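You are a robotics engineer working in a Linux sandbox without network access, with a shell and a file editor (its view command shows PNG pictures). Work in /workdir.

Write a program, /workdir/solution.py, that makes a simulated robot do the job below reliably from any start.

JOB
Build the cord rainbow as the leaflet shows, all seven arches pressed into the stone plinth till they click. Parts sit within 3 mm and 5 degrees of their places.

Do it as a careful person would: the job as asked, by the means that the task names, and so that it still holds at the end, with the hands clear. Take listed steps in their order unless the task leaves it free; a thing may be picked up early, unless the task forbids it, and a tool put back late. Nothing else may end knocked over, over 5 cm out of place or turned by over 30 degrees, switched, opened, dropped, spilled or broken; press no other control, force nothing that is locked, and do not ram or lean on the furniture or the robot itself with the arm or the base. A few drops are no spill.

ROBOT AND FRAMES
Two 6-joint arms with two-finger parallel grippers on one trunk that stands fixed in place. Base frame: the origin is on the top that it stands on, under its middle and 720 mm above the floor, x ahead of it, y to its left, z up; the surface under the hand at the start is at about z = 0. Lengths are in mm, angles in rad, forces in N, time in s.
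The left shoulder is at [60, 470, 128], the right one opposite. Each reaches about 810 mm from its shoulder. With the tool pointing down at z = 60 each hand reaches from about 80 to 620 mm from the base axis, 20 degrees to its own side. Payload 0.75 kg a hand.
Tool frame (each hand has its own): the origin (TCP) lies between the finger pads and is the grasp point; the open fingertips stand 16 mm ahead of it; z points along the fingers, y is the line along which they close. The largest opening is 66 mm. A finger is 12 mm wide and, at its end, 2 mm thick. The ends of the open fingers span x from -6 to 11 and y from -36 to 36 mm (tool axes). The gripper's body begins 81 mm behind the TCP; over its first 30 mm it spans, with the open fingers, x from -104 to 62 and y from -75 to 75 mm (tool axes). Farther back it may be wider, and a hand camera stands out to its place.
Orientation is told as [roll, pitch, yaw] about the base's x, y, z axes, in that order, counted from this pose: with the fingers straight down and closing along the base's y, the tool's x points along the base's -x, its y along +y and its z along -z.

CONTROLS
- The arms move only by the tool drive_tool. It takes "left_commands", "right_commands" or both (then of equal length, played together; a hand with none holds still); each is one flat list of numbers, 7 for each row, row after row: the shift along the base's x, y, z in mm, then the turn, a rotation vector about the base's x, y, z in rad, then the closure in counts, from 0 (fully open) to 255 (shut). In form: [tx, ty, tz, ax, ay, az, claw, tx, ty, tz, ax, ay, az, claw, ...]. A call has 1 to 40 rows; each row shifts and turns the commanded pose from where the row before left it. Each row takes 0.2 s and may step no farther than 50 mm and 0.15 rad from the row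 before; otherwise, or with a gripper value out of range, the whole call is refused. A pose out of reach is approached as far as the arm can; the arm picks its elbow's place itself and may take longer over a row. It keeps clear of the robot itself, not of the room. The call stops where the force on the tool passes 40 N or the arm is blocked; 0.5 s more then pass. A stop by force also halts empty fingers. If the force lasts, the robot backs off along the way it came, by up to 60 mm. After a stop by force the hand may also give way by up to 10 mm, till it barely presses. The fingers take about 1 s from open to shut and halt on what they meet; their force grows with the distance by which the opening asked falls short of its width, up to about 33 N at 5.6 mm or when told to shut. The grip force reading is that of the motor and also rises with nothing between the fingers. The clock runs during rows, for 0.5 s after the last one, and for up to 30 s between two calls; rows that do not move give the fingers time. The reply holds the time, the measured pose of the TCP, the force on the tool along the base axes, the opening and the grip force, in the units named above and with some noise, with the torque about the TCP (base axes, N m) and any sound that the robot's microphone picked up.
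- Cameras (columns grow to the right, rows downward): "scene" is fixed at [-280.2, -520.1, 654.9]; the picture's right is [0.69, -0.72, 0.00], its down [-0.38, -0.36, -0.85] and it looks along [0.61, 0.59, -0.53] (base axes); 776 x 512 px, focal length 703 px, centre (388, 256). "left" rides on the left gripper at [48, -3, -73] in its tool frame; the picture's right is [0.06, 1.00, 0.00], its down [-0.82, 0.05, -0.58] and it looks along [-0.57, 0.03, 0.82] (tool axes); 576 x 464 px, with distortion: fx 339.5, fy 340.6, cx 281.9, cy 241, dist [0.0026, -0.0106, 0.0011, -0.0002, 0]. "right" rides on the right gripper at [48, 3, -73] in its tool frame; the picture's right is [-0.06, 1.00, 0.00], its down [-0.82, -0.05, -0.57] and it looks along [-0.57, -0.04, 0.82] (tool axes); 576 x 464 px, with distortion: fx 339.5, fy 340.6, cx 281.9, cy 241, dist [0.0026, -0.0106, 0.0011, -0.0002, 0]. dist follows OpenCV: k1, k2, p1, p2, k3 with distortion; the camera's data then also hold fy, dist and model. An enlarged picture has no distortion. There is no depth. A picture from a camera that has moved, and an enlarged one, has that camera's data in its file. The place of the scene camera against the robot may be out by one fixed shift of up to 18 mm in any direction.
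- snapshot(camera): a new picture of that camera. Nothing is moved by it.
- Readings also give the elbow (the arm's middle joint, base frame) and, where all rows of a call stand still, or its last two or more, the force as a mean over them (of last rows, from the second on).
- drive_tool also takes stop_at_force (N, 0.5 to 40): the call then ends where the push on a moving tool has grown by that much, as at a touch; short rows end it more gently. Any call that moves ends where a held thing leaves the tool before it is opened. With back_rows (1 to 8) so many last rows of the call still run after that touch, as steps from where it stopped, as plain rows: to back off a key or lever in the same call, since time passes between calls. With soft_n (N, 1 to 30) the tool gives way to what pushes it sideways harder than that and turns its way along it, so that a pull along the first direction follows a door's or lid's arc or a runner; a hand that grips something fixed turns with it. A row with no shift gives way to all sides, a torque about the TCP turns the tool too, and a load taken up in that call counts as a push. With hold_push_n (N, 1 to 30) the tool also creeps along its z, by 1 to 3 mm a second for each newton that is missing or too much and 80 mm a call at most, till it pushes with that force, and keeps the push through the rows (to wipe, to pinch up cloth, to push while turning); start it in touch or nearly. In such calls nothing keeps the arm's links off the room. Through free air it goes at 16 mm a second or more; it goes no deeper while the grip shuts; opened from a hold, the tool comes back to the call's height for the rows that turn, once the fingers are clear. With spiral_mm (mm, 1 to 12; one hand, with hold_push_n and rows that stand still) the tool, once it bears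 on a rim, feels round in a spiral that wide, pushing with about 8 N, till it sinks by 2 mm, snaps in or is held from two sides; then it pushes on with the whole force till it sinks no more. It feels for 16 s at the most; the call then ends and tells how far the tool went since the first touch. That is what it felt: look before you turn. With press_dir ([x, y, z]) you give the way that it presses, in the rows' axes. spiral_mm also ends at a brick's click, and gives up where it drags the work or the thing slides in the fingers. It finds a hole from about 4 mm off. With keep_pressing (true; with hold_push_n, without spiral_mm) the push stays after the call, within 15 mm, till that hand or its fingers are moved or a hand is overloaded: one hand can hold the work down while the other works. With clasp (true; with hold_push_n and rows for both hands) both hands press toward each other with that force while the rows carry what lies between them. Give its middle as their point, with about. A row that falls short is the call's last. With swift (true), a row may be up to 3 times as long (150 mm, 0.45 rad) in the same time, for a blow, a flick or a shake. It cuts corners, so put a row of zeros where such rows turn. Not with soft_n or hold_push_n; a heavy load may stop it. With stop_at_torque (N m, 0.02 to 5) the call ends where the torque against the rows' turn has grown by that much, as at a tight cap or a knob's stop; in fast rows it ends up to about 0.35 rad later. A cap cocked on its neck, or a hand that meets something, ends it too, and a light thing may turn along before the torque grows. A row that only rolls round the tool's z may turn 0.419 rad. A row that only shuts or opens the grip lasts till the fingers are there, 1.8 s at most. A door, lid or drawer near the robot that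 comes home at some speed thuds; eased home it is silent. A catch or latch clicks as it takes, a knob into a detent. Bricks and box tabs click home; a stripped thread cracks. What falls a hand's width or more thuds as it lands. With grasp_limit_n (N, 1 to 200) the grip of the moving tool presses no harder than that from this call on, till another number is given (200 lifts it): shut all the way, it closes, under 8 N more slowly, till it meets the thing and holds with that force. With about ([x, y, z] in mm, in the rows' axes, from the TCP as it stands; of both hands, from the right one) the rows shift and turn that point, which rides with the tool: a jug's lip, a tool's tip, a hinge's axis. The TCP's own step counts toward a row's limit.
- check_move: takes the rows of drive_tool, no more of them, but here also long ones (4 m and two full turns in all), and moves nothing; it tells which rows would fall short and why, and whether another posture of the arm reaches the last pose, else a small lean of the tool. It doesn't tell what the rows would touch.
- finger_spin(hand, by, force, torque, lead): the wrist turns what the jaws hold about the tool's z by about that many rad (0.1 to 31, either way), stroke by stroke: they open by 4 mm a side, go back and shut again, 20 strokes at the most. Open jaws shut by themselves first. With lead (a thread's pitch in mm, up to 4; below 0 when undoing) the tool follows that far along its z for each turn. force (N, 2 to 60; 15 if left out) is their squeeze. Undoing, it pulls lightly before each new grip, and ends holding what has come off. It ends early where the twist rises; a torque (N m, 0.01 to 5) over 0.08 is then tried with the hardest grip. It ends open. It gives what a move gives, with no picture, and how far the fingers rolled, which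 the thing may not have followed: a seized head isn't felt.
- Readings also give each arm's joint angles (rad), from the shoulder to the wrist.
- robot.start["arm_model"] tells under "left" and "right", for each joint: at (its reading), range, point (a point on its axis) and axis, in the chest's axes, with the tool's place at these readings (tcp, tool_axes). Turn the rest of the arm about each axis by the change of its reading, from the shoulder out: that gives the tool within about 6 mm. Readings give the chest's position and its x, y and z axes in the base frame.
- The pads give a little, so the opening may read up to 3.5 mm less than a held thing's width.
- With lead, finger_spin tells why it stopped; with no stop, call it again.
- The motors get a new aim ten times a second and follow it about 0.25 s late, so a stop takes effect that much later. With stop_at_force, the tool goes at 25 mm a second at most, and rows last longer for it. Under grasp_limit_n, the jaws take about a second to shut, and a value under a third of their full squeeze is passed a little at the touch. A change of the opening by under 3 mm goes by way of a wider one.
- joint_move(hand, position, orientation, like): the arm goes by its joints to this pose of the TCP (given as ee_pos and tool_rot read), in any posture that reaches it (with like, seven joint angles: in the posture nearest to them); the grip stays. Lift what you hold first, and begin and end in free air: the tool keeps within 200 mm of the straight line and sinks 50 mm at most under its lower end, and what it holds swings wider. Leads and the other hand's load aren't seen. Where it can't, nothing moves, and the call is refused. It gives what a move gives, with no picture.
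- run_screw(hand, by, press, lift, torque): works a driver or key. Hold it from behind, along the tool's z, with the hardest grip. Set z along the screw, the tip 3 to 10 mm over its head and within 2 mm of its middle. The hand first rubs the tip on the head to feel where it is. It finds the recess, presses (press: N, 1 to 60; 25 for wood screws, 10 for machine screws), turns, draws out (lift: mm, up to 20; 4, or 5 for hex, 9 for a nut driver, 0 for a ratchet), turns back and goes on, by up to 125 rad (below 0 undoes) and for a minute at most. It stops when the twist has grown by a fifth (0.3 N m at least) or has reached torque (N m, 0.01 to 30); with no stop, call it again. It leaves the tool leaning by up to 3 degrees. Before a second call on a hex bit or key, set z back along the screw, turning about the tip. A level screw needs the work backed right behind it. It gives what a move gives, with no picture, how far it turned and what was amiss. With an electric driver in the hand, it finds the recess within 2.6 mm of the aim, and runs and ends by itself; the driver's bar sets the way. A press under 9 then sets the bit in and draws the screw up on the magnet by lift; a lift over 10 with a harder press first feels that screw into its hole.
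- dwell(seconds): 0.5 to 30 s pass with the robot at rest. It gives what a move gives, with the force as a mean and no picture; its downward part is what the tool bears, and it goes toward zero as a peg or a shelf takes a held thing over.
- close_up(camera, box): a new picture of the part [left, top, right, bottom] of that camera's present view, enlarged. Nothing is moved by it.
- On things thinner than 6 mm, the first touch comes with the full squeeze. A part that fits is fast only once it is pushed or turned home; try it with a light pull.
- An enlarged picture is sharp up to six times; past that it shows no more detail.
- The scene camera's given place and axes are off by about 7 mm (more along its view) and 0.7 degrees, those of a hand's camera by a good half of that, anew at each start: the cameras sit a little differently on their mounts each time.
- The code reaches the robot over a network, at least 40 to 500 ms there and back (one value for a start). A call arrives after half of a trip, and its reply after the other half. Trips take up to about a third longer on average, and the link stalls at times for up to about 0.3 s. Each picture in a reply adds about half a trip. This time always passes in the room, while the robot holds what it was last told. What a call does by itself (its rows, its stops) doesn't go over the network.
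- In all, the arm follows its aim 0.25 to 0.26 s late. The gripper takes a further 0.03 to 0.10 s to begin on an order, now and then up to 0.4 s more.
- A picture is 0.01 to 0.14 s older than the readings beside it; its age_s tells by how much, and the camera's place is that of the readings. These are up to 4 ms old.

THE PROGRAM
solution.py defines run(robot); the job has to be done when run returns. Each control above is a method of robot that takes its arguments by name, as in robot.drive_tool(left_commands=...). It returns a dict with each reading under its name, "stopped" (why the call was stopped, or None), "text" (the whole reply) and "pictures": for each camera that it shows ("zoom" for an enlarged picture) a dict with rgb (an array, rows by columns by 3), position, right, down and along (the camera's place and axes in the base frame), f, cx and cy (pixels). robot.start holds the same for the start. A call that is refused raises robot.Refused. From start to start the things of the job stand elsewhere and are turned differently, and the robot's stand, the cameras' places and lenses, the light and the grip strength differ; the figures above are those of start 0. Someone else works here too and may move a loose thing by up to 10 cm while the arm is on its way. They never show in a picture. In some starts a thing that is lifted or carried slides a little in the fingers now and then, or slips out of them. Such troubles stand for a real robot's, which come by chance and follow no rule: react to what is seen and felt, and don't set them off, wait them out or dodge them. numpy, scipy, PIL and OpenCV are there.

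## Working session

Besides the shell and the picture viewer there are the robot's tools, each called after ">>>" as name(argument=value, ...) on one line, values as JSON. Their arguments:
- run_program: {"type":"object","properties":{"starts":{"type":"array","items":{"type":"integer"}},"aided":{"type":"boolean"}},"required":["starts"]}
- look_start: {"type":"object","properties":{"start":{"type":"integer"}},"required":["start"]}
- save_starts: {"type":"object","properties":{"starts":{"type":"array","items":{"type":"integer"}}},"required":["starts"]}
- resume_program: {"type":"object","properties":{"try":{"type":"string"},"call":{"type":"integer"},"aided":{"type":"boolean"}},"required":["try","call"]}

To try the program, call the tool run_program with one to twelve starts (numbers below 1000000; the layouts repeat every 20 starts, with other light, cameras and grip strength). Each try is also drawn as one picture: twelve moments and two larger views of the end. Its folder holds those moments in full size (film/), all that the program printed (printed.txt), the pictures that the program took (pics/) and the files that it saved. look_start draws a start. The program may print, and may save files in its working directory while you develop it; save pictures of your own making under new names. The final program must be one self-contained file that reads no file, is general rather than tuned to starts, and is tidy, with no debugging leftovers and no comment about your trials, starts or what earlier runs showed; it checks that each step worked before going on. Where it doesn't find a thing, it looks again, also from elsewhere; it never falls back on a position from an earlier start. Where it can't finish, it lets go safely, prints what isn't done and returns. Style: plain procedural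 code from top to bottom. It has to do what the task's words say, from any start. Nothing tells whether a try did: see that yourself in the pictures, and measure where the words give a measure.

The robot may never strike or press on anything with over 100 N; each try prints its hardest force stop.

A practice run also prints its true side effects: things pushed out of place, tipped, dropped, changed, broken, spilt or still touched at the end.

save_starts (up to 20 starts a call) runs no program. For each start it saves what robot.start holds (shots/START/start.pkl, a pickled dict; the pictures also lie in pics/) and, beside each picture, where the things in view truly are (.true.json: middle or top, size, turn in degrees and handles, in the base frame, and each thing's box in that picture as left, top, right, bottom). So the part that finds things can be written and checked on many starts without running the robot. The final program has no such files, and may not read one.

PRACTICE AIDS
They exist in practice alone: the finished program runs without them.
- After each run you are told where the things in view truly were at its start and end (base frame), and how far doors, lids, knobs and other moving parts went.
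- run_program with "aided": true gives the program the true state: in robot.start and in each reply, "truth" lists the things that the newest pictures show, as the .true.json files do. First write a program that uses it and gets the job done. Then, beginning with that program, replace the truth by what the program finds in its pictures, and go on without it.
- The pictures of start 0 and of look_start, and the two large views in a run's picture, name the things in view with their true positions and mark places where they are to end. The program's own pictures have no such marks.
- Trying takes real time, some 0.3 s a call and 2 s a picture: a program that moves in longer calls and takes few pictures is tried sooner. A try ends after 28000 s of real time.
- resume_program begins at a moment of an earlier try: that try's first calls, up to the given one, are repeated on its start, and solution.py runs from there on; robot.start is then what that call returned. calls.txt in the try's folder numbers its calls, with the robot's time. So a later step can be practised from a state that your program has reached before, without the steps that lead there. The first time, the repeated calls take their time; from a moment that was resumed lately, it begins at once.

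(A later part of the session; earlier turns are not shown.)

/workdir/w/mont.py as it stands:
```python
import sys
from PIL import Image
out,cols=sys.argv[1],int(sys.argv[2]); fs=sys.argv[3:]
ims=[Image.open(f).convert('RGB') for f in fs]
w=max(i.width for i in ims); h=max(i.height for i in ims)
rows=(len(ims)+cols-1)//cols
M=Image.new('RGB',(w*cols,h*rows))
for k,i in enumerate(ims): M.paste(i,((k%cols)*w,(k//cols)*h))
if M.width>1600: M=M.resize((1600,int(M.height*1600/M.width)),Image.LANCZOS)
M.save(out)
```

>>> run_program(starts=[24,26,27,29,30,31,32,33,34,35,36,37], aided=true)

```text
start 24: the program ran to its end; ended at 544 s after 296 calls; force stops 0; side effects: none; picture: runs/011_start24/film.png
truly, at the start (base frame, mm): stone plinth middle [324.0, 58.0, 17.0], turned -169.0 degrees; purple cord arch middle [341.0, 227.0, 43.0], turned 5.0 degrees; blue cord arch middle [310.0, -165.0, 50.0], turned 3.0 degrees; teal cord arch middle [345.0, 183.0, 57.0], turned 5.0 degrees; green cord arch middle [308.0, -121.0, 64.0], turned 3.0 degrees; yellow cord arch middle [334.0, 315.0, 71.0], turned 5.0 degrees; orange cord arch middle [306.0, -77.0, 78.0], turned 3.0 degrees; red cord arch middle [338.0, 271.0, 85.0], turned 5.0 degrees; arch rack middle [308.0, -121.0, 11.0], turned -87.0 degrees; rainbow leaflet middle [585.0, 57.0, 133.0], turned -91.0 degrees; arch rack middle [339.0, 249.0, 11.0], turned -85.0 degrees; small fringe tier middle [410.0, -450.0, 18.0], turned -159.0 degrees; spacer bead middle [260.0, -480.0, 8.0], turned 90.0 degrees; spacer bead middle [320.0, -515.0, 8.0], turned 90.0 degrees; spacer bead middle [255.0, -560.0, 8.0], turned 90.0 degrees; tree leaflet middle [629.0, -490.0, 133.0], turned -90.0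 degrees
truly, at the end (base frame, mm): stone plinth middle [324.0, 58.0, 17.0], turned -169.0 degrees; purple cord arch middle [324.0, 58.0, 55.0], turned 11.0 degrees; blue cord arch middle [324.0, 58.0, 62.0], turned 11.0 degrees; teal cord arch middle [324.0, 58.0, 69.0], turned 11.0 degrees; green cord arch middle [324.0, 58.0, 76.0], turned 11.0 degrees; yellow cord arch middle [324.0, 58.0, 83.0], turned 11.0 degrees; orange cord arch middle [324.0, 58.0, 90.0], turned 11.0 degrees; red cord arch middle [324.0, 58.0, 97.0], turned 11.0 degrees; spacer bead middle [260.0, -480.0, 8.0], turned 90.0 degrees; spacer bead middle [320.0, -515.0, 8.0], turned 90.0 degrees; spacer bead middle [255.0, -560.0, 8.0], turned 90.0 degrees; small fringe tier middle [410.0, -450.0, 18.0], turned -159.0 degrees; spacer bead middle [320.0, -600.0, 8.0], turned 90.0 degrees; arch rack middle [339.0, 249.0, 11.0], turned -85.0 degrees; large fringe tier middle [440.0, -580.0, 22.0], turned 127.0 degrees
533s red clicked True height inf
END t=544 calls=296 cpu=25 seated=7

start 26: the program ran to its end; ended at 585 s after 296 calls; force stops 0; side effects: none; picture: runs/011_start26/film.png
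truly, at the start (base frame, mm): stone plinth middle [190.0, 89.0, 17.0], turned 167.0 degrees; purple cord arch middle [325.0, 334.0, 43.0], turned 30.0 degrees; blue cord arch middle [359.0, -186.0, 50.0], turned 4.0 degrees; teal cord arch middle [347.0, 296.0, 57.0], turned 30.0 degrees; green cord arch middle [356.0, -142.0, 64.0], turned 4.0 degrees; yellow cord arch middle [282.0, 411.0, 71.0], turned 30.0 degrees; orange cord arch middle [353.0, -98.0, 78.0], turned 4.0 degrees; red cord arch middle [303.0, 373.0, 85.0], turned 30.0 degrees; arch rack middle [356.0, -142.0, 11.0], turned -86.0 degrees; small fringe tier middle [360.0, -400.0, 18.0], turned -159.0 degrees; rainbow leaflet middle [584.0, 100.0, 133.0], turned -90.0 degrees; spacer bead middle [210.0, -430.0, 8.0], turned 90.0 degrees; spacer bead middle [270.0, -465.0, 8.0], turned 90.0 degrees; tree leaflet middle [579.0, -440.0, 133.0], turned -90.0 degrees; arch rack middle [314.0, 354.0, 11.0], turned -60.0 degrees; large fringe tier middle [390.0, -530.0, 22.0], turned 127.0 degrees
truly, at the end (base frame, mm): stone plinth middle [190.0, 89.0, 17.0], turned 167.0 degrees; purple cord arch middle [190.0, 89.0, 55.0], turned -13.0 degrees; blue cord arch middle [190.0, 89.0, 62.0], turned -13.0 degrees; teal cord arch middle [190.0, 89.0, 69.0], turned -13.0 degrees; green cord arch middle [190.0, 89.0, 76.0], turned -13.0 degrees; yellow cord arch middle [190.0, 89.0, 83.0], turned -13.0 degrees; orange cord arch middle [190.0, 89.0, 90.0], turned -13.0 degrees; red cord arch middle [190.0, 89.0, 97.0], turned -13.0 degrees; spacer bead middle [210.0, -430.0, 8.0], turned 90.0 degrees; spacer bead middle [270.0, -465.0, 8.0], turned 90.0 degrees; spacer bead middle [205.0, -510.0,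 8.0], turned 90.0 degrees; arch rack middle [314.0, 355.0, 11.0], turned -61.0 degrees; small fringe tier middle [360.0, -400.0, 18.0], turned -159.0 degrees; spacer bead middle [270.0, -550.0, 8.0], turned 90.0 degrees; large fringe tier middle [390.0, -530.0, 22.0], turned 127.0 degrees; tree stand middle [275.0, -700.0, 23.0], turned -90.0 degrees
END t=584 calls=296 cpu=25 seated=7

start 27: the program ran to its end; ended at 590 s after 302 calls; force stops 0; side effects: none; picture: runs/011_start27/film.png
truly, at the start (base frame, mm): stone plinth middle [218.0, 67.0, 17.0], turned 148.0 degrees; purple cord arch middle [241.0, 261.0, 43.0], turned 1.0 degrees; blue cord arch middle [336.0, -218.0, 50.0], turned 8.0 degrees; teal cord arch middle [242.0, 217.0, 57.0], turned 1.0 degrees; green cord arch middle [330.0, -174.0, 64.0], turned 8.0 degrees; yellow cord arch middle [240.0, 349.0, 71.0], turned 1.0 degrees; orange cord arch middle [324.0, -131.0, 78.0], turned 8.0 degrees; red cord arch middle [241.0, 305.0, 85.0], turned 1.0 degrees; rainbow leaflet middle [571.0, 79.0, 133.0], turned -88.0 degrees; small fringe tier middle [360.0, -450.0, 18.0], turned -159.0 degrees; arch rack middle [330.0, -174.0, 11.0], turned -82.0 degrees; arch rack middle [241.0, 283.0, 11.0], turned -89.0 degrees; spacer bead middle [270.0, -515.0, 8.0], turned 90.0 degrees; tree leaflet middle [579.0, -490.0, 133.0], turned -90.0 degrees; large fringe tier middle [390.0, -580.0, 22.0], turned 127.0 degrees
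truly, at the end (base frame, mm): stone plinth middle [218.0, 67.0, 17.0], turned 148.0 degrees; purple cord arch middle [218.0, 67.0, 55.0], turned -32.0 degrees; blue cord arch middle [218.0, 67.0, 62.0], turned -32.0 degrees; teal cord arch middle [218.0, 67.0, 69.0], turned -32.0 degrees; green cord arch middle [218.0, 67.0, 76.0], turned -32.0 degrees; yellow cord arch middle [218.0, 67.0, 83.0], turned -32.0 degrees; orange cord arch middle [218.0, 67.0, 90.0], turned 148.0 degrees; red cord arch middle [218.0, 67.0, 97.0], turned -32.0 degrees; spacer bead middle [210.0, -480.0, 8.0], turned 90.0 degrees; spacer bead middle [270.0, -515.0, 8.0], turned 90.0 degrees; small fringe tier middle [360.0, -450.0, 18.0], turned -159.0 degrees; spacer bead middle [205.0, -560.0, 8.0], turned 90.0 degrees; spacer bead middle [270.0, -600.0, 8.0], turned 90.0 degrees; arch rack middle [241.0, 283.0, 11.0], turned -89.0 degrees; large fringe tier middle [390.0, -580.0, 22.0], turned 127.0 degrees; tree leaflet middle [579.0, -490.0, 133.0], turned -90.0 degrees
207s blue clicked False height 0.6758730142651501
END t=589 calls=302 cpu=24 seated=7

start 29: the program ran to its end; ended at 601 s after 313 calls; force stops 0; side effects: none; picture: runs/011_start29/film.png
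truly, at the start (base frame, mm): stone plinth middle [269.0, 106.0, 17.0], turned -142.0 degrees; purple cord arch middle [371.0, 354.0, 43.0], turned 17.0 degrees; blue cord arch middle [290.0, -146.0, 50.0], turned 0.0 degrees; teal cord arch middle [384.0, 312.0, 57.0], turned 17.0 degrees; green cord arch middle [290.0, -102.0, 64.0], turned 0.0 degrees; yellow cord arch middle [344.0, 438.0, 71.0], turned 17.0 degrees; orange cord arch middle [290.0, -58.0, 78.0], turned 0.0 degrees; red cord arch middle [358.0, 396.0, 85.0], turned 17.0 degrees; arch rack middle [290.0, -102.0, 11.0], turned -90.0 degrees; rainbow leaflet middle [625.0, 96.0, 133.0], turned -92.0 degrees; arch rack middle [364.0, 375.0, 11.0], turned -73.0 degrees; small fringe tier middle [410.0, -400.0, 18.0], turned -159.0 degrees; spacer bead middle [260.0, -430.0, 8.0], turned 90.0 degrees; spacer bead middle [320.0, -465.0, 8.0], turned 90.0 degrees
truly, at the end (base frame, mm): stone plinth middle [269.0, 106.0, 17.0], turned -142.0 degrees; purple cord arch middle [269.0, 106.0, 55.0], turned 37.0 degrees; blue cord arch middle [269.0, 106.0, 62.0], turned 38.0 degrees; teal cord arch middle [269.0, 106.0, 69.0], turned 38.0 degrees; green cord arch middle [269.0, 106.0, 76.0], turned 38.0 degrees; yellow cord arch middle [269.0, 106.0, 83.0], turned 38.0 degrees; orange cord arch middle [269.0, 106.0, 90.0], turned 38.0 degrees; red cord arch middle [269.0, 106.0, 97.0], turned 38.0 degrees; spacer bead middle [260.0, -430.0, 8.0], turned 90.0 degrees; spacer bead middle [320.0, -465.0, 8.0], turned 90.0 degrees; spacer bead middle [255.0, -510.0, 8.0], turned 90.0 degrees; arch rack middle [364.0, 375.0, 11.0], turned -73.0 degrees; spacer bead middle [320.0, -550.0, 8.0], turned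 90.0 degrees; small fringe tier middle [410.0, -400.0, 18.0], turned -159.0 degrees; large fringe tier middle [440.0, -530.0, 22.0], turned 127.0 degrees; tree stand middle [325.0, -700.0, 23.0], turned -90.0 degrees
END t=601 calls=313 cpu=26 seated=7

start 30: the program ran to its end; ended at 91 s after 40 calls; force stops 0; side effects: none; picture: runs/011_start30/film.png
truly, at the start (base frame, mm): stone plinth middle [328.0, 199.0, 17.0], turned 8.0 degrees; purple cord arch middle [368.0, 462.0, 43.0], turned -18.0 degrees; blue cord arch middle [248.0, -102.0, 50.0], turned -12.0 degrees; teal cord arch middle [354.0, 420.0, 57.0], turned -18.0 degrees; green cord arch middle [257.0, -59.0, 64.0], turned -12.0 degrees; yellow cord arch middle [395.0, 546.0, 71.0], turned -18.0 degrees; orange cord arch middle [266.0, -16.0, 78.0], turned -12.0 degrees; red cord arch middle [382.0, 504.0, 85.0], turned -18.0 degrees; arch rack middle [257.0, -59.0, 11.0], turned -102.0 degrees; rainbow leaflet middle [634.0, 200.0, 133.0], turned -90.0 degrees; small fringe tier middle [410.0, -300.0, 18.0], turned -159.0 degrees; arch rack middle [375.0, 483.0, 11.0], turned -108.0 degrees; spacer bead middle [260.0, -330.0, 8.0], turned 90.0 degrees; spacer bead middle [320.0, -365.0, 8.0], turned 90.0 degrees; tree leaflet middle [629.0, -340.0, 133.0], turned -90.0 degrees; spacer bead middle [255.0, -410.0, 8.0], turned 90.0 degrees
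truly, at the end (base frame, mm): stone plinth middle [328.0, 199.0, 17.0], turned 8.0 degrees; purple cord arch middle [368.0, 462.0, 43.0], turned -18.0 degrees; blue cord arch middle [248.0, -102.0, 50.0], turned -12.0 degrees; teal cord arch middle [354.0, 420.0, 57.0], turned -18.0 degrees; green cord arch middle [257.0, -59.0, 64.0], turned -12.0 degrees; yellow cord arch middle [395.0, 546.0, 71.0], turned -18.0 degrees; orange cord arch middle [266.0, -16.0, 78.0], turned -12.0 degrees; red cord arch middle [382.0, 504.0, 85.0], turned -18.0 degrees; spacer bead middle [255.0, -410.0, 8.0], turned 90.0 degrees; spacer bead middle [320.0, -450.0, 8.0], turned 90.0 degrees; spacer bead middle [320.0, -365.0, 8.0], turned 90.0 degrees; spacer bead middle [260.0, -330.0, 8.0], turned 90.0 degrees; arch rack middle [375.0, 483.0, 11.0], turned -108.0 degrees; tree stand middle [325.0, -600.0, 23.0], turned -90.0 degrees; large fringe tier middle [440.0, -430.0, 22.0], turned 127.0 degrees; small fringe tier middle [410.0, -300.0, 18.0], turned -159.0 degrees
78s the purple arch could not be measured
80s the purple arch could not be measured
82s the purple arch could not be measured
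84s the purple arch could not be measured
86s the purple arch could not be measured
88s the purple arch could not be measured
88s Not done: the purple arch could not be seated; 0 of 7 arches are seated.
END t=91 calls=40 cpu=4 seated=0

start 31: the program ran to its end; ended at 567 s after 314 calls; force stops 0; side effects: none; picture: runs/011_start31/film.png
truly, at the start (base frame, mm): stone plinth middle [216.0, 251.0, 17.0], turned -15.0 degrees; purple cord arch middle [323.0, 472.0, 43.0], turned -4.0 degrees; blue cord arch middle [291.0, -96.0, 50.0], turned 3.0 degrees; teal cord arch middle [320.0, 428.0, 57.0], turned -4.0 degrees; green cord arch middle [288.0, -52.0, 64.0], turned 3.0 degrees; yellow cord arch middle [328.0, 560.0, 71.0], turned -4.0 degrees; orange cord arch middle [286.0, -8.0, 78.0], turned 3.0 degrees; red cord arch middle [325.0, 516.0, 85.0], turned -4.0 degrees; arch rack middle [288.0, -52.0, 11.0], turned -87.0 degrees; arch rack middle [324.0, 494.0, 11.0], turned -94.0 degrees; rainbow leaflet middle [604.0, 230.0, 133.0], turned -91.0 degrees; small fringe tier middle [410.0, -300.0, 18.0], turned -159.0 degrees; spacer bead middle [260.0, -330.0, 8.0], turned 90.0 degrees; spacer bead middle [320.0, -365.0, 8.0], turned 90.0 degrees
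truly, at the end (base frame, mm): stone plinth middle [216.0, 251.0, 17.0], turned -15.0 degrees; purple cord arch middle [216.0, 251.0, 55.0], turned -15.0 degrees; blue cord arch middle [216.0, 251.0, 62.0], turned -15.0 degrees; teal cord arch middle [216.0, 251.0, 69.0], turned -15.0 degrees; green cord arch middle [216.0, 251.0, 76.0], turned -15.0 degrees; yellow cord arch middle [216.0, 251.0, 83.0], turned -15.0 degrees; orange cord arch middle [216.0, 251.0, 90.0], turned -15.0 degrees; red cord arch middle [216.0, 251.0, 97.0], turned -15.0 degrees; spacer bead middle [255.0, -410.0, 8.0], turned 90.0 degrees; arch rack middle [323.0, 492.0, 11.0], turned -94.0 degrees; spacer bead middle [320.0, -450.0, 8.0], turned 90.0 degrees; spacer bead middle [320.0, -365.0, 8.0], turned 90.0 degrees; spacer bead middle [260.0, -330.0, 8.0], turned 90.0 degrees; tree stand middle [325.0, -600.0, 23.0], turned -90.0 degrees; large fringe tier middle [440.0, -430.0, 22.0], turned 127.0 degrees; small fringe tier middle [410.0, -300.0, 18.0], turned -159.0 degrees
161s no free way for the left hand
335s green clicked True height 1.155884164451308
END t=567 calls=314 cpu=29 seated=7

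start 32: the program ran to its end; ended at 560 s after 306 calls; force stops 0; side effects: none; picture: runs/011_start32/film.png
truly, at the start (base frame, mm): stone plinth middle [206.0, 191.0, 17.0], turned -36.0 degrees; purple cord arch middle [333.0, 391.0, 43.0], turned -1.0 degrees; blue cord arch middle [182.0, -105.0, 50.0], turned -3.0 degrees; teal cord arch middle [332.0, 347.0, 57.0], turned -1.0 degrees; green cord arch middle [184.0, -61.0, 64.0], turned -3.0 degrees; yellow cord arch middle [334.0, 479.0, 71.0], turned -1.0 degrees; orange cord arch middle [186.0, -17.0, 78.0], turned -3.0 degrees; red cord arch middle [333.0, 435.0, 85.0], turned -1.0 degrees; large fringe tier middle [390.0, -480.0, 22.0], turned 127.0 degrees; tree leaflet middle [579.0, -390.0, 133.0], turned -90.0 degrees; small fringe tier middle [360.0, -350.0, 18.0], turned -159.0 degrees; arch rack middle [333.0, 413.0, 11.0], turned -91.0 degrees; spacer bead middle [205.0, -460.0, 8.0], turned 90.0 degrees; rainbow leaflet middle [492.0, 73.0, 133.0], turned -77.0 degrees; tree stand middle [275.0, -650.0, 23.0], turned -90.0 degrees; largest fringe tier middle [380.0, -820.0, 24.0], turned 90.0 degrees
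truly, at the end (base frame, mm): stone plinth middle [205.0, 191.0, 17.0], turned -36.0 degrees; purple cord arch middle [205.0, 191.0, 55.0], turned -36.0 degrees; blue cord arch middle [205.0, 191.0, 62.0], turned 143.0 degrees; teal cord arch middle [205.0, 191.0, 69.0], turned -36.0 degrees; green cord arch middle [205.0, 191.0, 76.0], turned -36.0 degrees; yellow cord arch middle [205.0, 191.0, 83.0], turned -36.0 degrees; orange cord arch middle [205.0, 191.0, 90.0], turned -36.0 degrees; red cord arch middle [205.0, 191.0, 97.0], turned -36.0 degrees; spacer bead middle [270.0, -415.0, 8.0], turned 90.0 degrees; spacer bead middle [205.0, -460.0, 8.0], turned 90.0 degrees; spacer bead middle [210.0, -380.0, 8.0], turned 90.0 degrees; spacer bead middle [270.0, -500.0, 8.0], turned 90.0 degrees; arch rack middle [332.0, 412.0, 11.0], turned -91.0 degrees; small fringe tier middle [360.0, -350.0, 18.0], turned -159.0 degrees; large fringe tier middle [390.0, -480.0, 22.0], turned 127.0 degrees; tree stand middle [275.0, -650.0, 23.0], turned -90.0 degrees
END t=560 calls=306 cpu=26 seated=7

start 33: the program ran to its end; ended at 586 s after 290 calls; force stops 0; side effects: none; picture: runs/011_start33/film.png
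truly, at the start (base frame, mm): stone plinth middle [255.0, 83.0, 17.0], turned -170.0 degrees; purple cord arch middle [317.0, 306.0, 43.0], turned -10.0 degrees; blue cord arch middle [243.0, -119.0, 50.0], turned 4.0 degrees; teal cord arch middle [309.0, 263.0, 57.0], turned -10.0 degrees; green cord arch middle [241.0, -75.0, 64.0], turned 4.0 degrees; yellow cord arch middle [333.0, 393.0, 71.0], turned -10.0 degrees; orange cord arch middle [238.0, -31.0, 78.0], turned 4.0 degrees; red cord arch middle [325.0, 350.0, 85.0], turned -10.0 degrees; arch rack middle [241.0, -75.0, 11.0], turned -86.0 degrees; rainbow leaflet middle [527.0, -14.0, 133.0], turned -82.0 degrees; arch rack middle [321.0, 328.0, 11.0], turned -100.0 degrees; small fringe tier middle [360.0, -450.0, 18.0], turned -159.0 degrees
truly, at the end (base frame, mm): stone plinth middle [255.0, 83.0, 17.0], turned -170.0 degrees; purple cord arch middle [255.0, 83.0, 55.0], turned 10.0 degrees; blue cord arch middle [255.0, 83.0, 62.0], turned 10.0 degrees; teal cord arch middle [255.0, 83.0, 69.0], turned 10.0 degrees; green cord arch middle [255.0, 83.0, 76.0], turned 10.0 degrees; yellow cord arch middle [255.0, 83.0, 83.0], turned 10.0 degrees; orange cord arch middle [255.0, 83.0, 90.0], turned 10.0 degrees; red cord arch middle [284.0, 153.0, 54.0], turned 13.0 degrees; spacer bead middle [210.0, -480.0, 8.0], turned 90.0 degrees; spacer bead middle [270.0, -515.0, 8.0], turned 90.0 degrees; small fringe tier middle [360.0, -450.0, 18.0], turned -159.0 degrees; arch rack middle [320.0, 328.0, 11.0], turned -100.0 degrees; spacer bead middle [205.0, -560.0, 8.0], turned 90.0 degrees; spacer bead middle [270.0, -600.0, 8.0], turned 90.0 degrees; large fringe tier middle [390.0, -580.0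, 22.0], turned 127.0 degrees; tree leaflet middle [579.0, -490.0, 133.0], turned -90.0 degrees
392s the yellow arch was not where it had been seen
576s the left hand was stopped: stopped in row 12 (left hand): the held thing left the tool; the commanded pose is now the measured one
576s Not done: the left hand was stopped: stopped in row 12 (left hand): the held thing left the tool; the commanded pose is now the measured one; 6 of 7 arches are seated.
END t=586 calls=290 cpu=24 seated=6

start 34: the program ran to its end; ended at 744 s after 325 calls; force stops 0; side effects: none; picture: runs/011_start34/film.png
truly, at the start (base frame, mm): stone plinth middle [232.0, -38.0, 17.0], turned 73.0 degrees; purple cord arch middle [113.0, 193.0, 43.0], turned -9.0 degrees; blue cord arch middle [234.0, -322.0, 50.0], turned 0.0 degrees; teal cord arch middle [106.0, 149.0, 57.0], turned -9.0 degrees; green cord arch middle [234.0, -278.0, 64.0], turned 0.0 degrees; yellow cord arch middle [128.0, 279.0, 71.0], turned -9.0 degrees; orange cord arch middle [234.0, -234.0, 78.0], turned 0.0 degrees; red cord arch middle [120.0, 236.0, 85.0], turned -9.0 degrees; arch rack middle [234.0, -278.0, 11.0], turned -90.0 degrees; small fringe tier middle [260.0, -550.0, 18.0], turned -159.0 degrees; tree leaflet middle [479.0, -590.0, 133.0], turned -90.0 degrees; rainbow leaflet middle [462.0, -109.0, 133.0], turned -88.0 degrees; spacer bead middle [170.0, -615.0, 8.0], turned 90.0 degrees; large fringe tier middle [290.0, -680.0, 22.0], turned 127.0 degrees
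truly, at the end (base frame, mm): stone plinth middle [232.0, -38.0, 17.0], turned 73.0 degrees; purple cord arch middle [232.0, -38.0, 55.0], turned 73.0 degrees; blue cord arch middle [232.0, -38.0, 62.0], turned 73.0 degrees; teal cord arch middle [232.0, -38.0, 69.0], turned 73.0 degrees; green cord arch middle [232.0, -38.0, 76.0], turned 73.0 degrees; yellow cord arch middle [232.0, -38.0, 83.0], turned 73.0 degrees; orange cord arch middle [232.0, -38.0, 90.0], turned 73.0 degrees; red cord arch middle [232.0, -38.0, 97.0], turned 73.0 degrees; small fringe tier middle [260.0, -550.0, 18.0], turned -159.0 degrees; arch rack middle [234.0, -278.0, 11.0], turned -90.0 degrees; tree leaflet middle [479.0, -590.0, 133.0], turned -90.0 degrees; spacer bead middle [170.0, -615.0, 8.0], turned 90.0 degrees; arch rack middle [117.0, 214.0, 11.0], turned -99.0 degrees; large fringe tier middle [290.0, -680.0, 22.0], turned 127.0 degrees; spacer bead middle [170.0, -700.0, 8.0], turned 90.0 degrees
END t=743 calls=325 cpu=30 seated=7

start 35: the program ran to its end; ended at 645 s after 378 calls; force stops 0; side effects: none; picture: runs/011_start35/film.png
truly, at the start (base frame, mm): stone plinth middle [427.0, 6.0, 17.0], turned 75.0 degrees; purple cord arch middle [268.0, 264.0, 43.0], turned -16.0 degrees; blue cord arch middle [335.0, -315.0, 50.0], turned 1.0 degrees; teal cord arch middle [256.0, 221.0, 57.0], turned -16.0 degrees; green cord arch middle [335.0, -271.0, 64.0], turned 1.0 degrees; yellow cord arch middle [292.0, 348.0, 71.0], turned -16.0 degrees; orange cord arch middle [334.0, -227.0, 78.0], turned 1.0 degrees; red cord arch middle [280.0, 306.0, 85.0], turned -16.0 degrees; arch rack middle [335.0, -271.0, 11.0], turned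 -89.0 degrees; small fringe tier middle [410.0, -500.0, 18.0], turned -159.0 degrees; spacer bead middle [260.0, -530.0, 8.0], turned 90.0 degrees; spacer bead middle [320.0, -565.0, 8.0], turned 90.0 degrees; arch rack middle [274.0, 285.0, 11.0], turned -106.0 degrees; spacer bead middle [255.0, -610.0, 8.0], turned 90.0 degrees; tree leaflet middle [629.0, -540.0, 133.0], turned -90.0 degrees; large fringe tier middle [440.0, -630.0, 22.0], turned 127.0 degrees
truly, at the end (base frame, mm): stone plinth middle [428.0, 6.0, 17.0], turned 75.0 degrees; purple cord arch middle [428.0, 6.0, 55.0], turned -105.0 degrees; blue cord arch middle [428.0, 6.0, 62.0], turned 75.0 degrees; teal cord arch middle [428.0, 6.0, 69.0], turned 75.0 degrees; green cord arch middle [428.0, 6.0, 76.0], turned 75.0 degrees; yellow cord arch middle [428.0, 6.0, 83.0], turned 75.0 degrees; orange cord arch middle [428.0, 6.0, 90.0], turned 75.0 degrees; red cord arch middle [428.0, 6.0, 97.0], turned -105.0 degrees; spacer bead middle [260.0, -530.0, 8.0], turned 90.0 degrees; arch rack middle [275.0, 284.0, 11.0], turned -105.0 degrees; spacer bead middle [320.0, -565.0, 8.0], turned 90.0 degrees; small fringe tier middle [410.0, -500.0, 18.0], turned -159.0 degrees; arch rack middle [335.0, -271.0, 11.0], turned -90.0 degrees; spacer bead middle [255.0, -610.0, 8.0], turned 90.0 degrees; spacer bead middle [320.0, -650.0, 8.0], turned 90.0 degrees; large fringe tier middle [440.0, -630.0, 22.0], turned 127.0 degrees
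END t=645 calls=378 cpu=30 seated=7

start 36: the program ran to its end; ended at 548 s after 303 calls; force stops 0; side effects: none; picture: runs/011_start36/film.png
truly, at the start (base frame, mm): stone plinth middle [342.0, 219.0, 17.0], turned -26.0 degrees; purple cord arch middle [305.0, 438.0, 43.0], turned 7.0 degrees; blue cord arch middle [367.0, -45.0, 50.0], turned 23.0 degrees; teal cord arch middle [311.0, 395.0, 57.0], turned 7.0 degrees; green cord arch middle [350.0, -5.0, 64.0], turned 23.0 degrees; yellow cord arch middle [295.0, 526.0, 71.0], turned 7.0 degrees; orange cord arch middle [332.0, 35.0, 78.0], turned 23.0 degrees; red cord arch middle [300.0, 482.0, 85.0], turned 7.0 degrees; large fringe tier middle [440.0, -430.0, 22.0], turned 127.0 degrees; spacer bead middle [320.0, -450.0, 8.0], turned 90.0 degrees; tree stand middle [325.0, -600.0, 23.0], turned -90.0 degrees; spacer bead middle [320.0, -365.0, 8.0], turned 90.0 degrees; small fringe tier middle [410.0, -300.0, 18.0], turned -159.0 degrees; spacer bead middle [260.0, -330.0, 8.0], turned 90.0 degrees; tree leaflet middle [629.0, -340.0, 133.0], turned -90.0 degrees; arch rack middle [303.0, 460.0, 11.0], turned -83.0 degrees
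truly, at the end (base frame, mm): stone plinth middle [342.0, 219.0, 17.0], turned -26.0 degrees; purple cord arch middle [342.0, 219.0, 55.0], turned -26.0 degrees; blue cord arch middle [342.0, 219.0, 62.0], turned 153.0 degrees; teal cord arch middle [342.0, 219.0, 69.0], turned -26.0 degrees; green cord arch middle [342.0, 219.0, 76.0], turned -26.0 degrees; yellow cord arch middle [342.0, 219.0, 83.0], turned -26.0 degrees; orange cord arch middle [342.0, 219.0, 90.0], turned -26.0 degrees; red cord arch middle [342.0, 219.0, 97.0], turned -26.0 degrees; spacer bead middle [255.0, -410.0, 8.0], turned 90.0 degrees; arch rack middle [303.0, 460.0, 11.0], turned -83.0 degrees; spacer bead middle [320.0, -450.0, 8.0], turned 90.0 degrees; spacer bead middle [320.0, -365.0, 8.0], turned 90.0 degrees; spacer bead middle [260.0, -330.0, 8.0], turned 90.0 degrees; tree stand middle [325.0, -600.0, 23.0], turned -90.0 degrees; large fringe tier middle [440.0, -430.0, 22.0], turned 127.0 degrees; small fringe tier middle [410.0, -300.0, 18.0], turned -159.0 degrees
348s the yellow arch was not where it had been seen
END t=548 calls=303 cpu=26 seated=7

start 37: the program ran to its end; ended at 665 s after 333 calls; force stops 0; side effects: none; picture: runs/011_start37/film.png
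truly, at the start (base frame, mm): stone plinth middle [240.0, -69.0, 17.0], turned -22.0 degrees; purple cord arch middle [119.0, 179.0, 43.0], turned -27.0 degrees; blue cord arch middle [220.0, -318.0, 50.0], turned 16.0 degrees; teal cord arch middle [99.0, 140.0, 57.0], turned -27.0 degrees; green cord arch middle [208.0, -276.0, 64.0], turned 16.0 degrees; yellow cord arch middle [160.0, 257.0, 71.0], turned -27.0 degrees; orange cord arch middle [196.0, -233.0, 78.0], turned 16.0 degrees; red cord arch middle [140.0, 218.0, 85.0], turned -27.0 degrees; small fringe tier middle [310.0, -500.0, 18.0], turned -159.0 degrees; tree leaflet middle [529.0, -540.0, 133.0], turned -90.0 degrees; arch rack middle [208.0, -276.0, 11.0], turned -74.0 degrees; spacer bead middle [220.0, -565.0, 8.0], turned 90.0 degrees; large fringe tier middle [340.0, -630.0, 22.0], turned 127.0 degrees; spacer bead middle [160.0, -530.0, 8.0], turned 90.0 degrees; spacer bead middle [220.0, -650.0, 8.0], turned 90.0 degrees; spacer bead middle [155.0, -610.0, 8.0], turned 90.0 degrees
truly, at the end (base frame, mm): stone plinth middle [240.0, -69.0, 17.0], turned -22.0 degrees; purple cord arch middle [240.0, -69.0, 55.0], turned 158.0 degrees; blue cord arch middle [240.0, -69.0, 62.0], turned -22.0 degrees; teal cord arch middle [240.0, -69.0, 69.0], turned -22.0 degrees; green cord arch middle [240.0, -69.0, 76.0], turned -22.0 degrees; yellow cord arch middle [240.0, -69.0, 83.0], turned -22.0 degrees; orange cord arch middle [240.0, -69.0, 90.0], turned -22.0 degrees; red cord arch middle [240.0, -69.0, 97.0], turned -22.0 degrees; small fringe tier middle [310.0, -500.0, 18.0], turned -159.0 degrees; spacer bead middle [160.0, -530.0, 8.0], turned 90.0 degrees; spacer bead middle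 [220.0, -565.0, 8.0], turned 90.0 degrees; arch rack middle [208.0, -276.0, 11.0], turned -74.0 degrees; tree leaflet middle [529.0, -540.0, 133.0], turned -90.0 degrees; large fringe tier middle [340.0, -630.0, 22.0], turned 127.0 degrees; spacer bead middle [155.0, -610.0, 8.0], turned 90.0 degrees; spacer bead middle [220.0, -650.0, 8.0], turned 90.0 degrees
END t=665 calls=333 cpu=30 seated=7
```

```bash
cd /workdir; grep -H "TRUTH CHANGE" runs/011_*/log.txt | cut -c9-170; echo; grep -H "TEXT" runs/011_*/log.txt | grep -v "heard: snap$" | cut -c9-200; echo; grep -H BAD runs/011_*/log.txt | cut -c9-150; echo;  grep -A8 -B8 "PRINT" runs/011_start27/log.txt | cut -c1-160
```

```text
_start26/log.txt: 108.0 #47 TRUTH CHANGE teal cord arch [347. 296.  57.  30.   0.] -> [346. 298.  57.  29.   0.]
_start26/log.txt: 108.0 #47 TRUTH CHANGE yellow cord arch [282. 411.  71.  30.   0.] -> [281. 413.  71.  29.   0.]
_start31/log.txt:  88.5 #43 TRUTH CHANGE yellow cord arch [328. 560.  71.  -4.   0.] -> [328. 558.  71.  -4.   0.]
_start31/log.txt:  88.5 #43 TRUTH CHANGE red cord arch [325. 516.  85.  -4.   0.] -> [325. 514.  85.  -4.   0.]
_start31/log.txt:  88.5 #43 TRUTH CHANGE arch rack168.0 [324. 494.  11. -94.   0.] -> [323. 492.  11. -94.   0.]
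_start31/log.txt: 146.9 #77 TRUTH CHANGE green cord arch [288. -52.  64.   3.   0.] -> [288. -51.  64.   3.   2.]
_start31/log.txt: 148.2 #78 TRUTH CHANGE green cord arch [288. -51.  64.   3.   2.] -> [288. -52.  64.   3.   0.]
_start31/log.txt: 153.5 #82 TRUTH CHANGE blue cord arch [291. -96.  50.   3.   0.] -> [291. -96.  51.   1.   0.]
_start32/log.txt: 301.8 #162 TRUTH CHANGE orange cord arch [186. -17.  78.  -3.   0.] -> [186. -15.  78.  -3.   0.]
_start32/log.txt: 301.8 #162 TRUTH CHANGE arch rack124.0 [184. -61.  11. -93.   0.] -> [184. -58.  11. -93.   0.]
_start35/log.txt: 143.7 #67 TRUTH CHANGE red cord arch [280. 306.  85. -16.   0.] -> [282. 307.  85. -16.   1.]

_start27/log.txt: 202.7 #97 TEXT heard: pop
_start27/log.txt: 205.1 #98 TEXT right hand out of reach, approached as far as the arm can: row 1 (row 1: the arm can't take that pose from this posture; short by 0.0 mm and 0.052 rad)
_start33/log.txt: 576.2 #288 TEXT heard: thud
_start33/log.txt: 576.2 #288 TEXT stopped in row 12 (left hand): the held thing left the tool; the commanded pose is now the measured one

_start24/log.txt: 532.9 #294 track r  BAD ['arch'] plinth:43/67/75 arch:32/38/75 sur2 dtips [0. 0. 0. 0. 0. 0.]
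_start29/log.txt:  34.0 #16 track r  BAD ['plinth'] plinth:0/0/192 sur0
_start29/log.txt: 112.7 #50 track r  BAD ['arch'] plinth:184/185/186 arch:4/6/18 sur14 dtips [0. 0. 0. 0. 0. 0.] held [ 2.8  0.  10.4] [0. 0. 
_start29/log.txt: 112.7 #50 track r  BAD ['arch'] arch:4/6/18 sur11 dtips [0. 0. 0. 0. 0. 0.] held [ 2.8  0.  10.4] [0. 0. 0.]
_start30/log.txt:  77.7 #29 track l  BAD ['arch'] arch:0/1/17 sur2 dtips [0. 0. 0. 0. 0. 0.]
_start30/log.txt:  80.2 #31 track l  BAD ['arch'] arch:0/0/15 sur0 dtips [0. 0. 0. 0. 0. 0.]
_start30/log.txt:  82.3 #33 track l  BAD ['arch'] arch:0/0/15 sur0 dtips [0. 0. 0. 0. 0. 0.]
_start30/log.txt:  84.4 #35 track l  BAD ['arch'] arch:2/2/14 sur0 dtips [0. 0. 0. 0. 0. 0.]
_start30/log.txt:  86.1 #37 track l  BAD ['arch'] arch:0/0/15 sur0 dtips [0. 0. 0. 0. 0. 0.]
_start30/log.txt:  88.0 #39 track l  BAD ['arch'] arch:0/0/14 sur0 dtips [0. 0. 0. 0. 0. 0.]
_start33/log.txt:  39.5 #16 track r  BAD ['plinth'] plinth:0/0/192 sur0
_start35/log.txt:  49.2 #21 track r holes BAD ['plinth'] plinth:179/179/184 sur94
_start35/log.txt:  49.2 #21 track r holes BAD ['plinth'] plinth:189/189/192 sur79
_start35/log.txt:  51.3 #23 track r holes BAD ['plinth'] plinth:158/160/164 sur70

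 202.7 #97 straight r 19.2 err [-0.3 -0.6 19.2] 1.5deg pins [  0.    1.6 -14.8   0.    1.6 -14.8] F [-5.6, -11.7, 23.2] w 11.2 play 
 202.7 #97 > let_go right
 205.1 #98 TEXT right hand out of reach, approached as far as the arm can: row 1 (row 1: the arm can't take that pose from this posture; short by 0.0 mm and 0.0
 205.1 #98 open r 22.0 -> 21.9 0.2 shifted [-0.3  0.  -0.4]
 207.2 #99 straight r 35.0 err [-3.   1.4 -2.2] 2.6deg  F [0.6, 1.6, -7.2] w 21.9 play 
 207.2 #99 > height_over_seat left 1
 207.2 #100 track l  ok plinth:141/142/146 arch:28/28/28 sur3 dtips [0.5 0.2 0.2 0.5 0.2 0.7]
 207.2 #100 < height_over_seat 0.6758730142651501
 207.2 #100 PRINT blue clicked False height 0.6758730142651501
 207.2 #100 > build 2
 207.2 #100 > pick 2
 207.2 #100 > plan_grasp 2
 207.2 #100 < plan_grasp left (array([0., 0.]), np.float64(7.5), np.float64(0.5762145194871584), np.float64(32.79294284103114), np.float64(3.070993869208001), n
 213.0 #101 go r [ 245.  -432.5  336.6] err [-5.  -0.1  6.6] 4.2deg w 21.9
 215.8 #102 go l [353.6  95.7 212.1] err [  1.   -4.1 -10.8] 3.4deg w 66.1
 215.8 #103 > spot_arches
 215.8 #103 < spot_arches missing [] {2: [243, 213], 3: [326, -178], 4: [245, 345], 5: [320, -133], 6: [245, 300]}
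```

View /workdir/runs/011_start33/film.png

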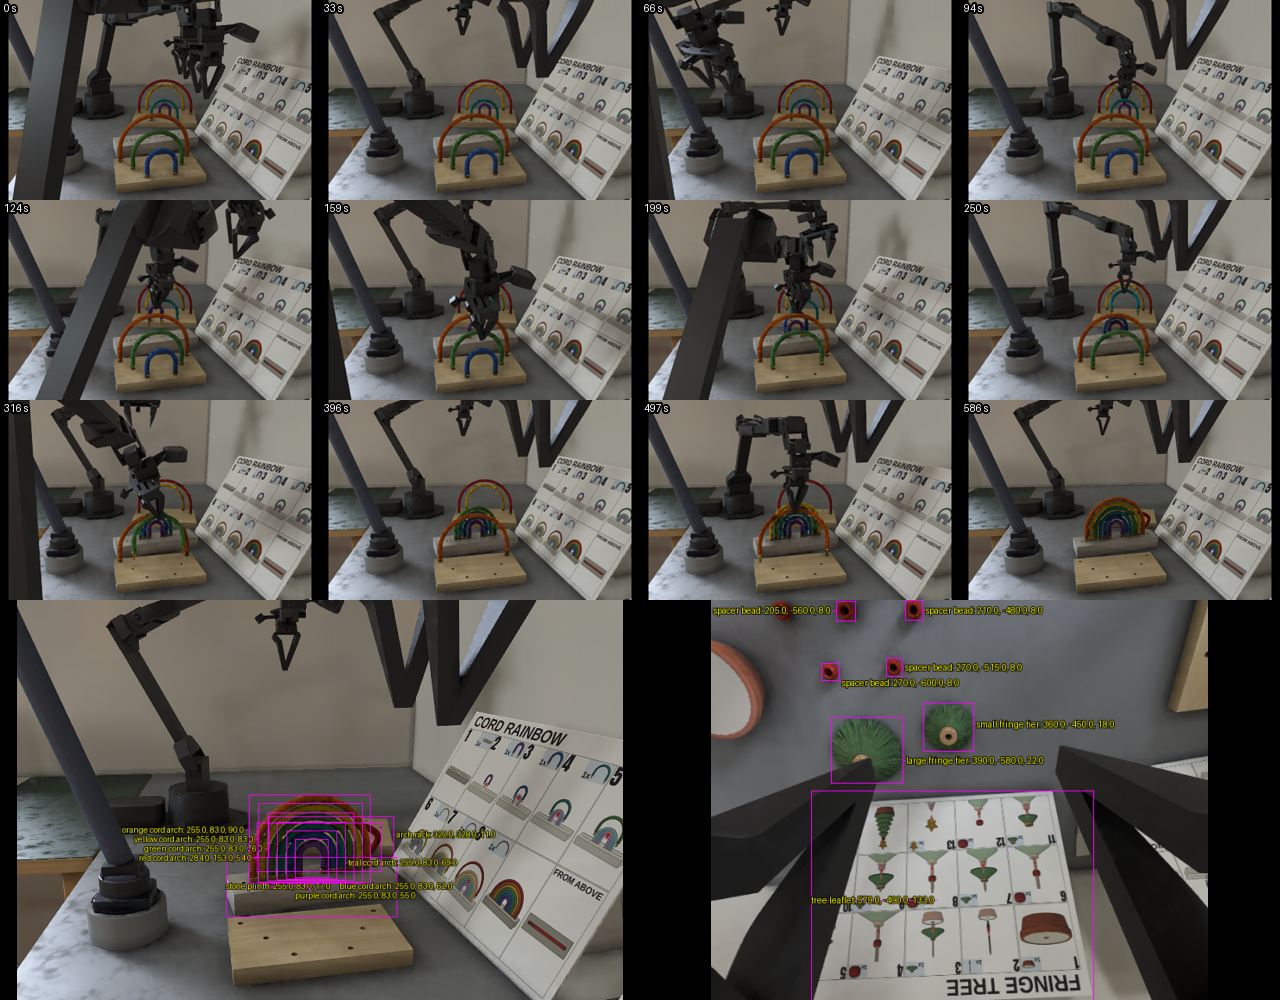

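```bash
cd /workdir; tail -22 runs/011_start33/log.txt | cut -c1-150; echo; awk '$1>188 && $1<203' runs/011_start27/log.txt | cut -c1-150; python3 w/mont.py /tmp/m.png 3 runs/011_start30/bad_{29_1,31_2,35_4}.png runs/011_start29/bad_50_2.png runs/011_start24/bad*.png runs/011_start35/bad_21_1.png
```

```text
 551.8 #274 straight l 7.5 err [2.3 1.1 3.5] 1.2deg  F [1.2, -0.4, 7.0] w 22.3 play [-14  -5 -14  19 -13  11  -4   7 -15  -2 -13   2]
 553.2 #275 straight l 4.3 err [ 0.2 -0.   4.5] 0.9deg  F [9.9, -2.6, 4.1] w 22.3 play [-20 -11 -11  19  -7  17   3  15 -20  -7 -18  -2]
 553.2 #276 track l  ok arch:44/44/44 sur2 dtips [-0.2 -0.6 -0.2 -0.2 -0.6 -0.1]
 555.6 #277 straight l 26.9 err [-1.2  0.3  0.8] 0.3deg  F [1.7, 0.4, 5.8] w 22.3 play [-19 -11 -11  22  -7  16   3  14 -23 -10 -19  -3]
 555.6 #278 track l  ok arch:41/41/42 sur0 dtips [-0.1 -0.2 -0.  -0.1 -0.3 -0. ]
 557.6 #279 straight l 18.9 err [-0.9  0.9  0.5] 0.4deg  F [1.9, -1.3, 7.3] w 22.3 play [-19 -14 -11  24  -7  15   7  14 -24 -11 -19  -3]
 559.0 #280 straight l 1.4 err [ 1.9 -0.6  1.4] 0.4deg  F [-10.7, 5.1, -3.8] w 22.3 play [-22 -14 -11  23  -3  15   7  17 -24 -11 -19  -3]
 560.4 #281 straight l 2.5 err [ 0.3 -0.5  3.1] 0.7deg  F [12.4, -3.5, 4.4] w 22.3 play [-22 -14  -6  23  -3  16   7  18 -24 -11 -21  -5]
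 561.8 #282 straight l 3.2 err [ 0.4 -0.  -0.2] 0.3deg  F [1.1, -0.1, 4.2] w 22.3 play [-22 -14  -6  22  -3  16   7  16 -24 -11 -22  -6]
 563.4 #283 open l 0 -> 11.1 25.9 shifted [0.1 0.1 0.3]
 565.4 #284 straight l 20.0 err [ 0.7 -0.3  0.9] 0.1deg  F [-0.2, 2.3, -9.3] w 11.1 play 
 566.8 #285 straight l 12.0 err [ 1.2 -0.6  1.5] 0.1deg  F [0.0, 1.4, -9.5] w 11.1 play [-22 -14  -8  22   3  16   7  16 -24 -14 -22  -6]
 566.8 #285 > insert left 6
 572.1 #286 go r [ 286.9 -251.9  326. ] err [2.5 1.1 9.9] 1.4deg w 65.3
 572.1 #287 track r  ok plinth:78/93/93 5:62/62/62 sur1
 576.2 #288 TEXT heard: thud
 576.2 #288 TEXT stopped in row 12 (left hand): the held thing left the tool; the commanded pose is now the measured one
 576.2 #288 STOPPED stopped in row 12 (left hand): the held thing left the tool; the commanded pose is now the measured one {'left': ([285.0, 162.0, 2
 576.2 #288 PRINT the left hand was stopped: stopped in row 12 (left hand): the held thing left the tool; the commanded pose is now the measured one
 576.2 #288 PRINT Not done: the left hand was stopped: stopped in row 12 (left hand): the held thing left the tool; the commanded pose is now the meas
 580.6 #289 go l [252.6 442.5 342.2] err [ 2.6 10.1 12.2] 1.1deg w 0.1
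 585.6 #290 go r [ 246.  -436.   349.5] err [-4.  -3.6 19.5] 1.5deg w 65.3

 188.4 #88 straight r 32.1 err [ 0.  -0.2 -3.6] 0.9deg pins [ 1.3 -1.   4.   1.3 -0.9  4.9] F [4.5, 18.3, 3.2] w 11.1 play [ -9   0 -30  13 -21   2   
 188.4 #88 > check_held right 1
 188.4 #89 track l  ok plinth:152/153/157 0:12/12/12 arch:22/22/22 sur1 dtips [-0.2  0.   0.1 -0.2  0.2 -0. ] held [ 1.4 -1.3  5.5] [ 0.4  0.3 -0.5]
 188.4 #89 < check_held True
 188.4 #89 > lower_pins right 1
 190.4 #90 straight r 2.5 err [-0.   0.4 -2.9] 0.5deg pins [ 0.3  0.  -1.1  0.3  0.4 -0.6] F [4.1, 19.4, 2.4] w 11.1 play [-11  -1 -34   9 -20   3   7
 191.7 #91 straight r 2.2 err [-0.3 -0.2 -3. ] 0.6deg pins [-0.  -0.3 -6.  -0.  -0.9 -5.9] F [5.8, 22.9, 2.4] w 11.1 play 
 193.1 #92 straight r 0.3 err [ 0.4 -0.4 -1.5] 0.6deg pins [ 0.1 -0.3 -7.3  0.1 -0.8 -7.6] F [4.9, 18.6, 2.4] w 11.1 play 
 193.1 #92 < lower_pins True
 193.1 #92 > press right 19
 194.8 #93 straight r 10.6 err [-0.3 -0.3  3.3] 0.3deg pins [  0.2  -0.2 -14.8   0.2  -0.1 -14.6] F [3.7, 7.3, 17.6] w 11.1 play 
 196.4 #94 straight r 7.3 err [-0.3 -0.4  7.3] 0.4deg pins [  0.1  -0.2 -14.8   0.1   0.1 -14.6] F [-1.3, 1.7, 18.1] w 11.1 play 
 198.2 #95 straight r 11.3 err [-0.3 -0.5 11.3] 0.8deg pins [ -0.4   0.5 -14.5  -0.4  -0.1 -14.9] F [-0.6, -0.7, 21.1] w 11.1 play 
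 200.3 #96 straight r 15.3 err [-0.4 -0.6 15.2] 1.1deg pins [ -0.4   0.9 -14.6  -0.4   0.8 -14.9] F [-1.3, 2.8, 25.4] w 11.1 play 
 202.7 #97 TEXT heard: pop
 202.7 #97 straight r 19.2 err [-0.3 -0.6 19.2] 1.5deg pins [  0.    1.6 -14.8   0.    1.6 -14.8] F [-5.6, -11.7, 23.2] w 11.2 play 
 202.7 #97 > let_go right
```

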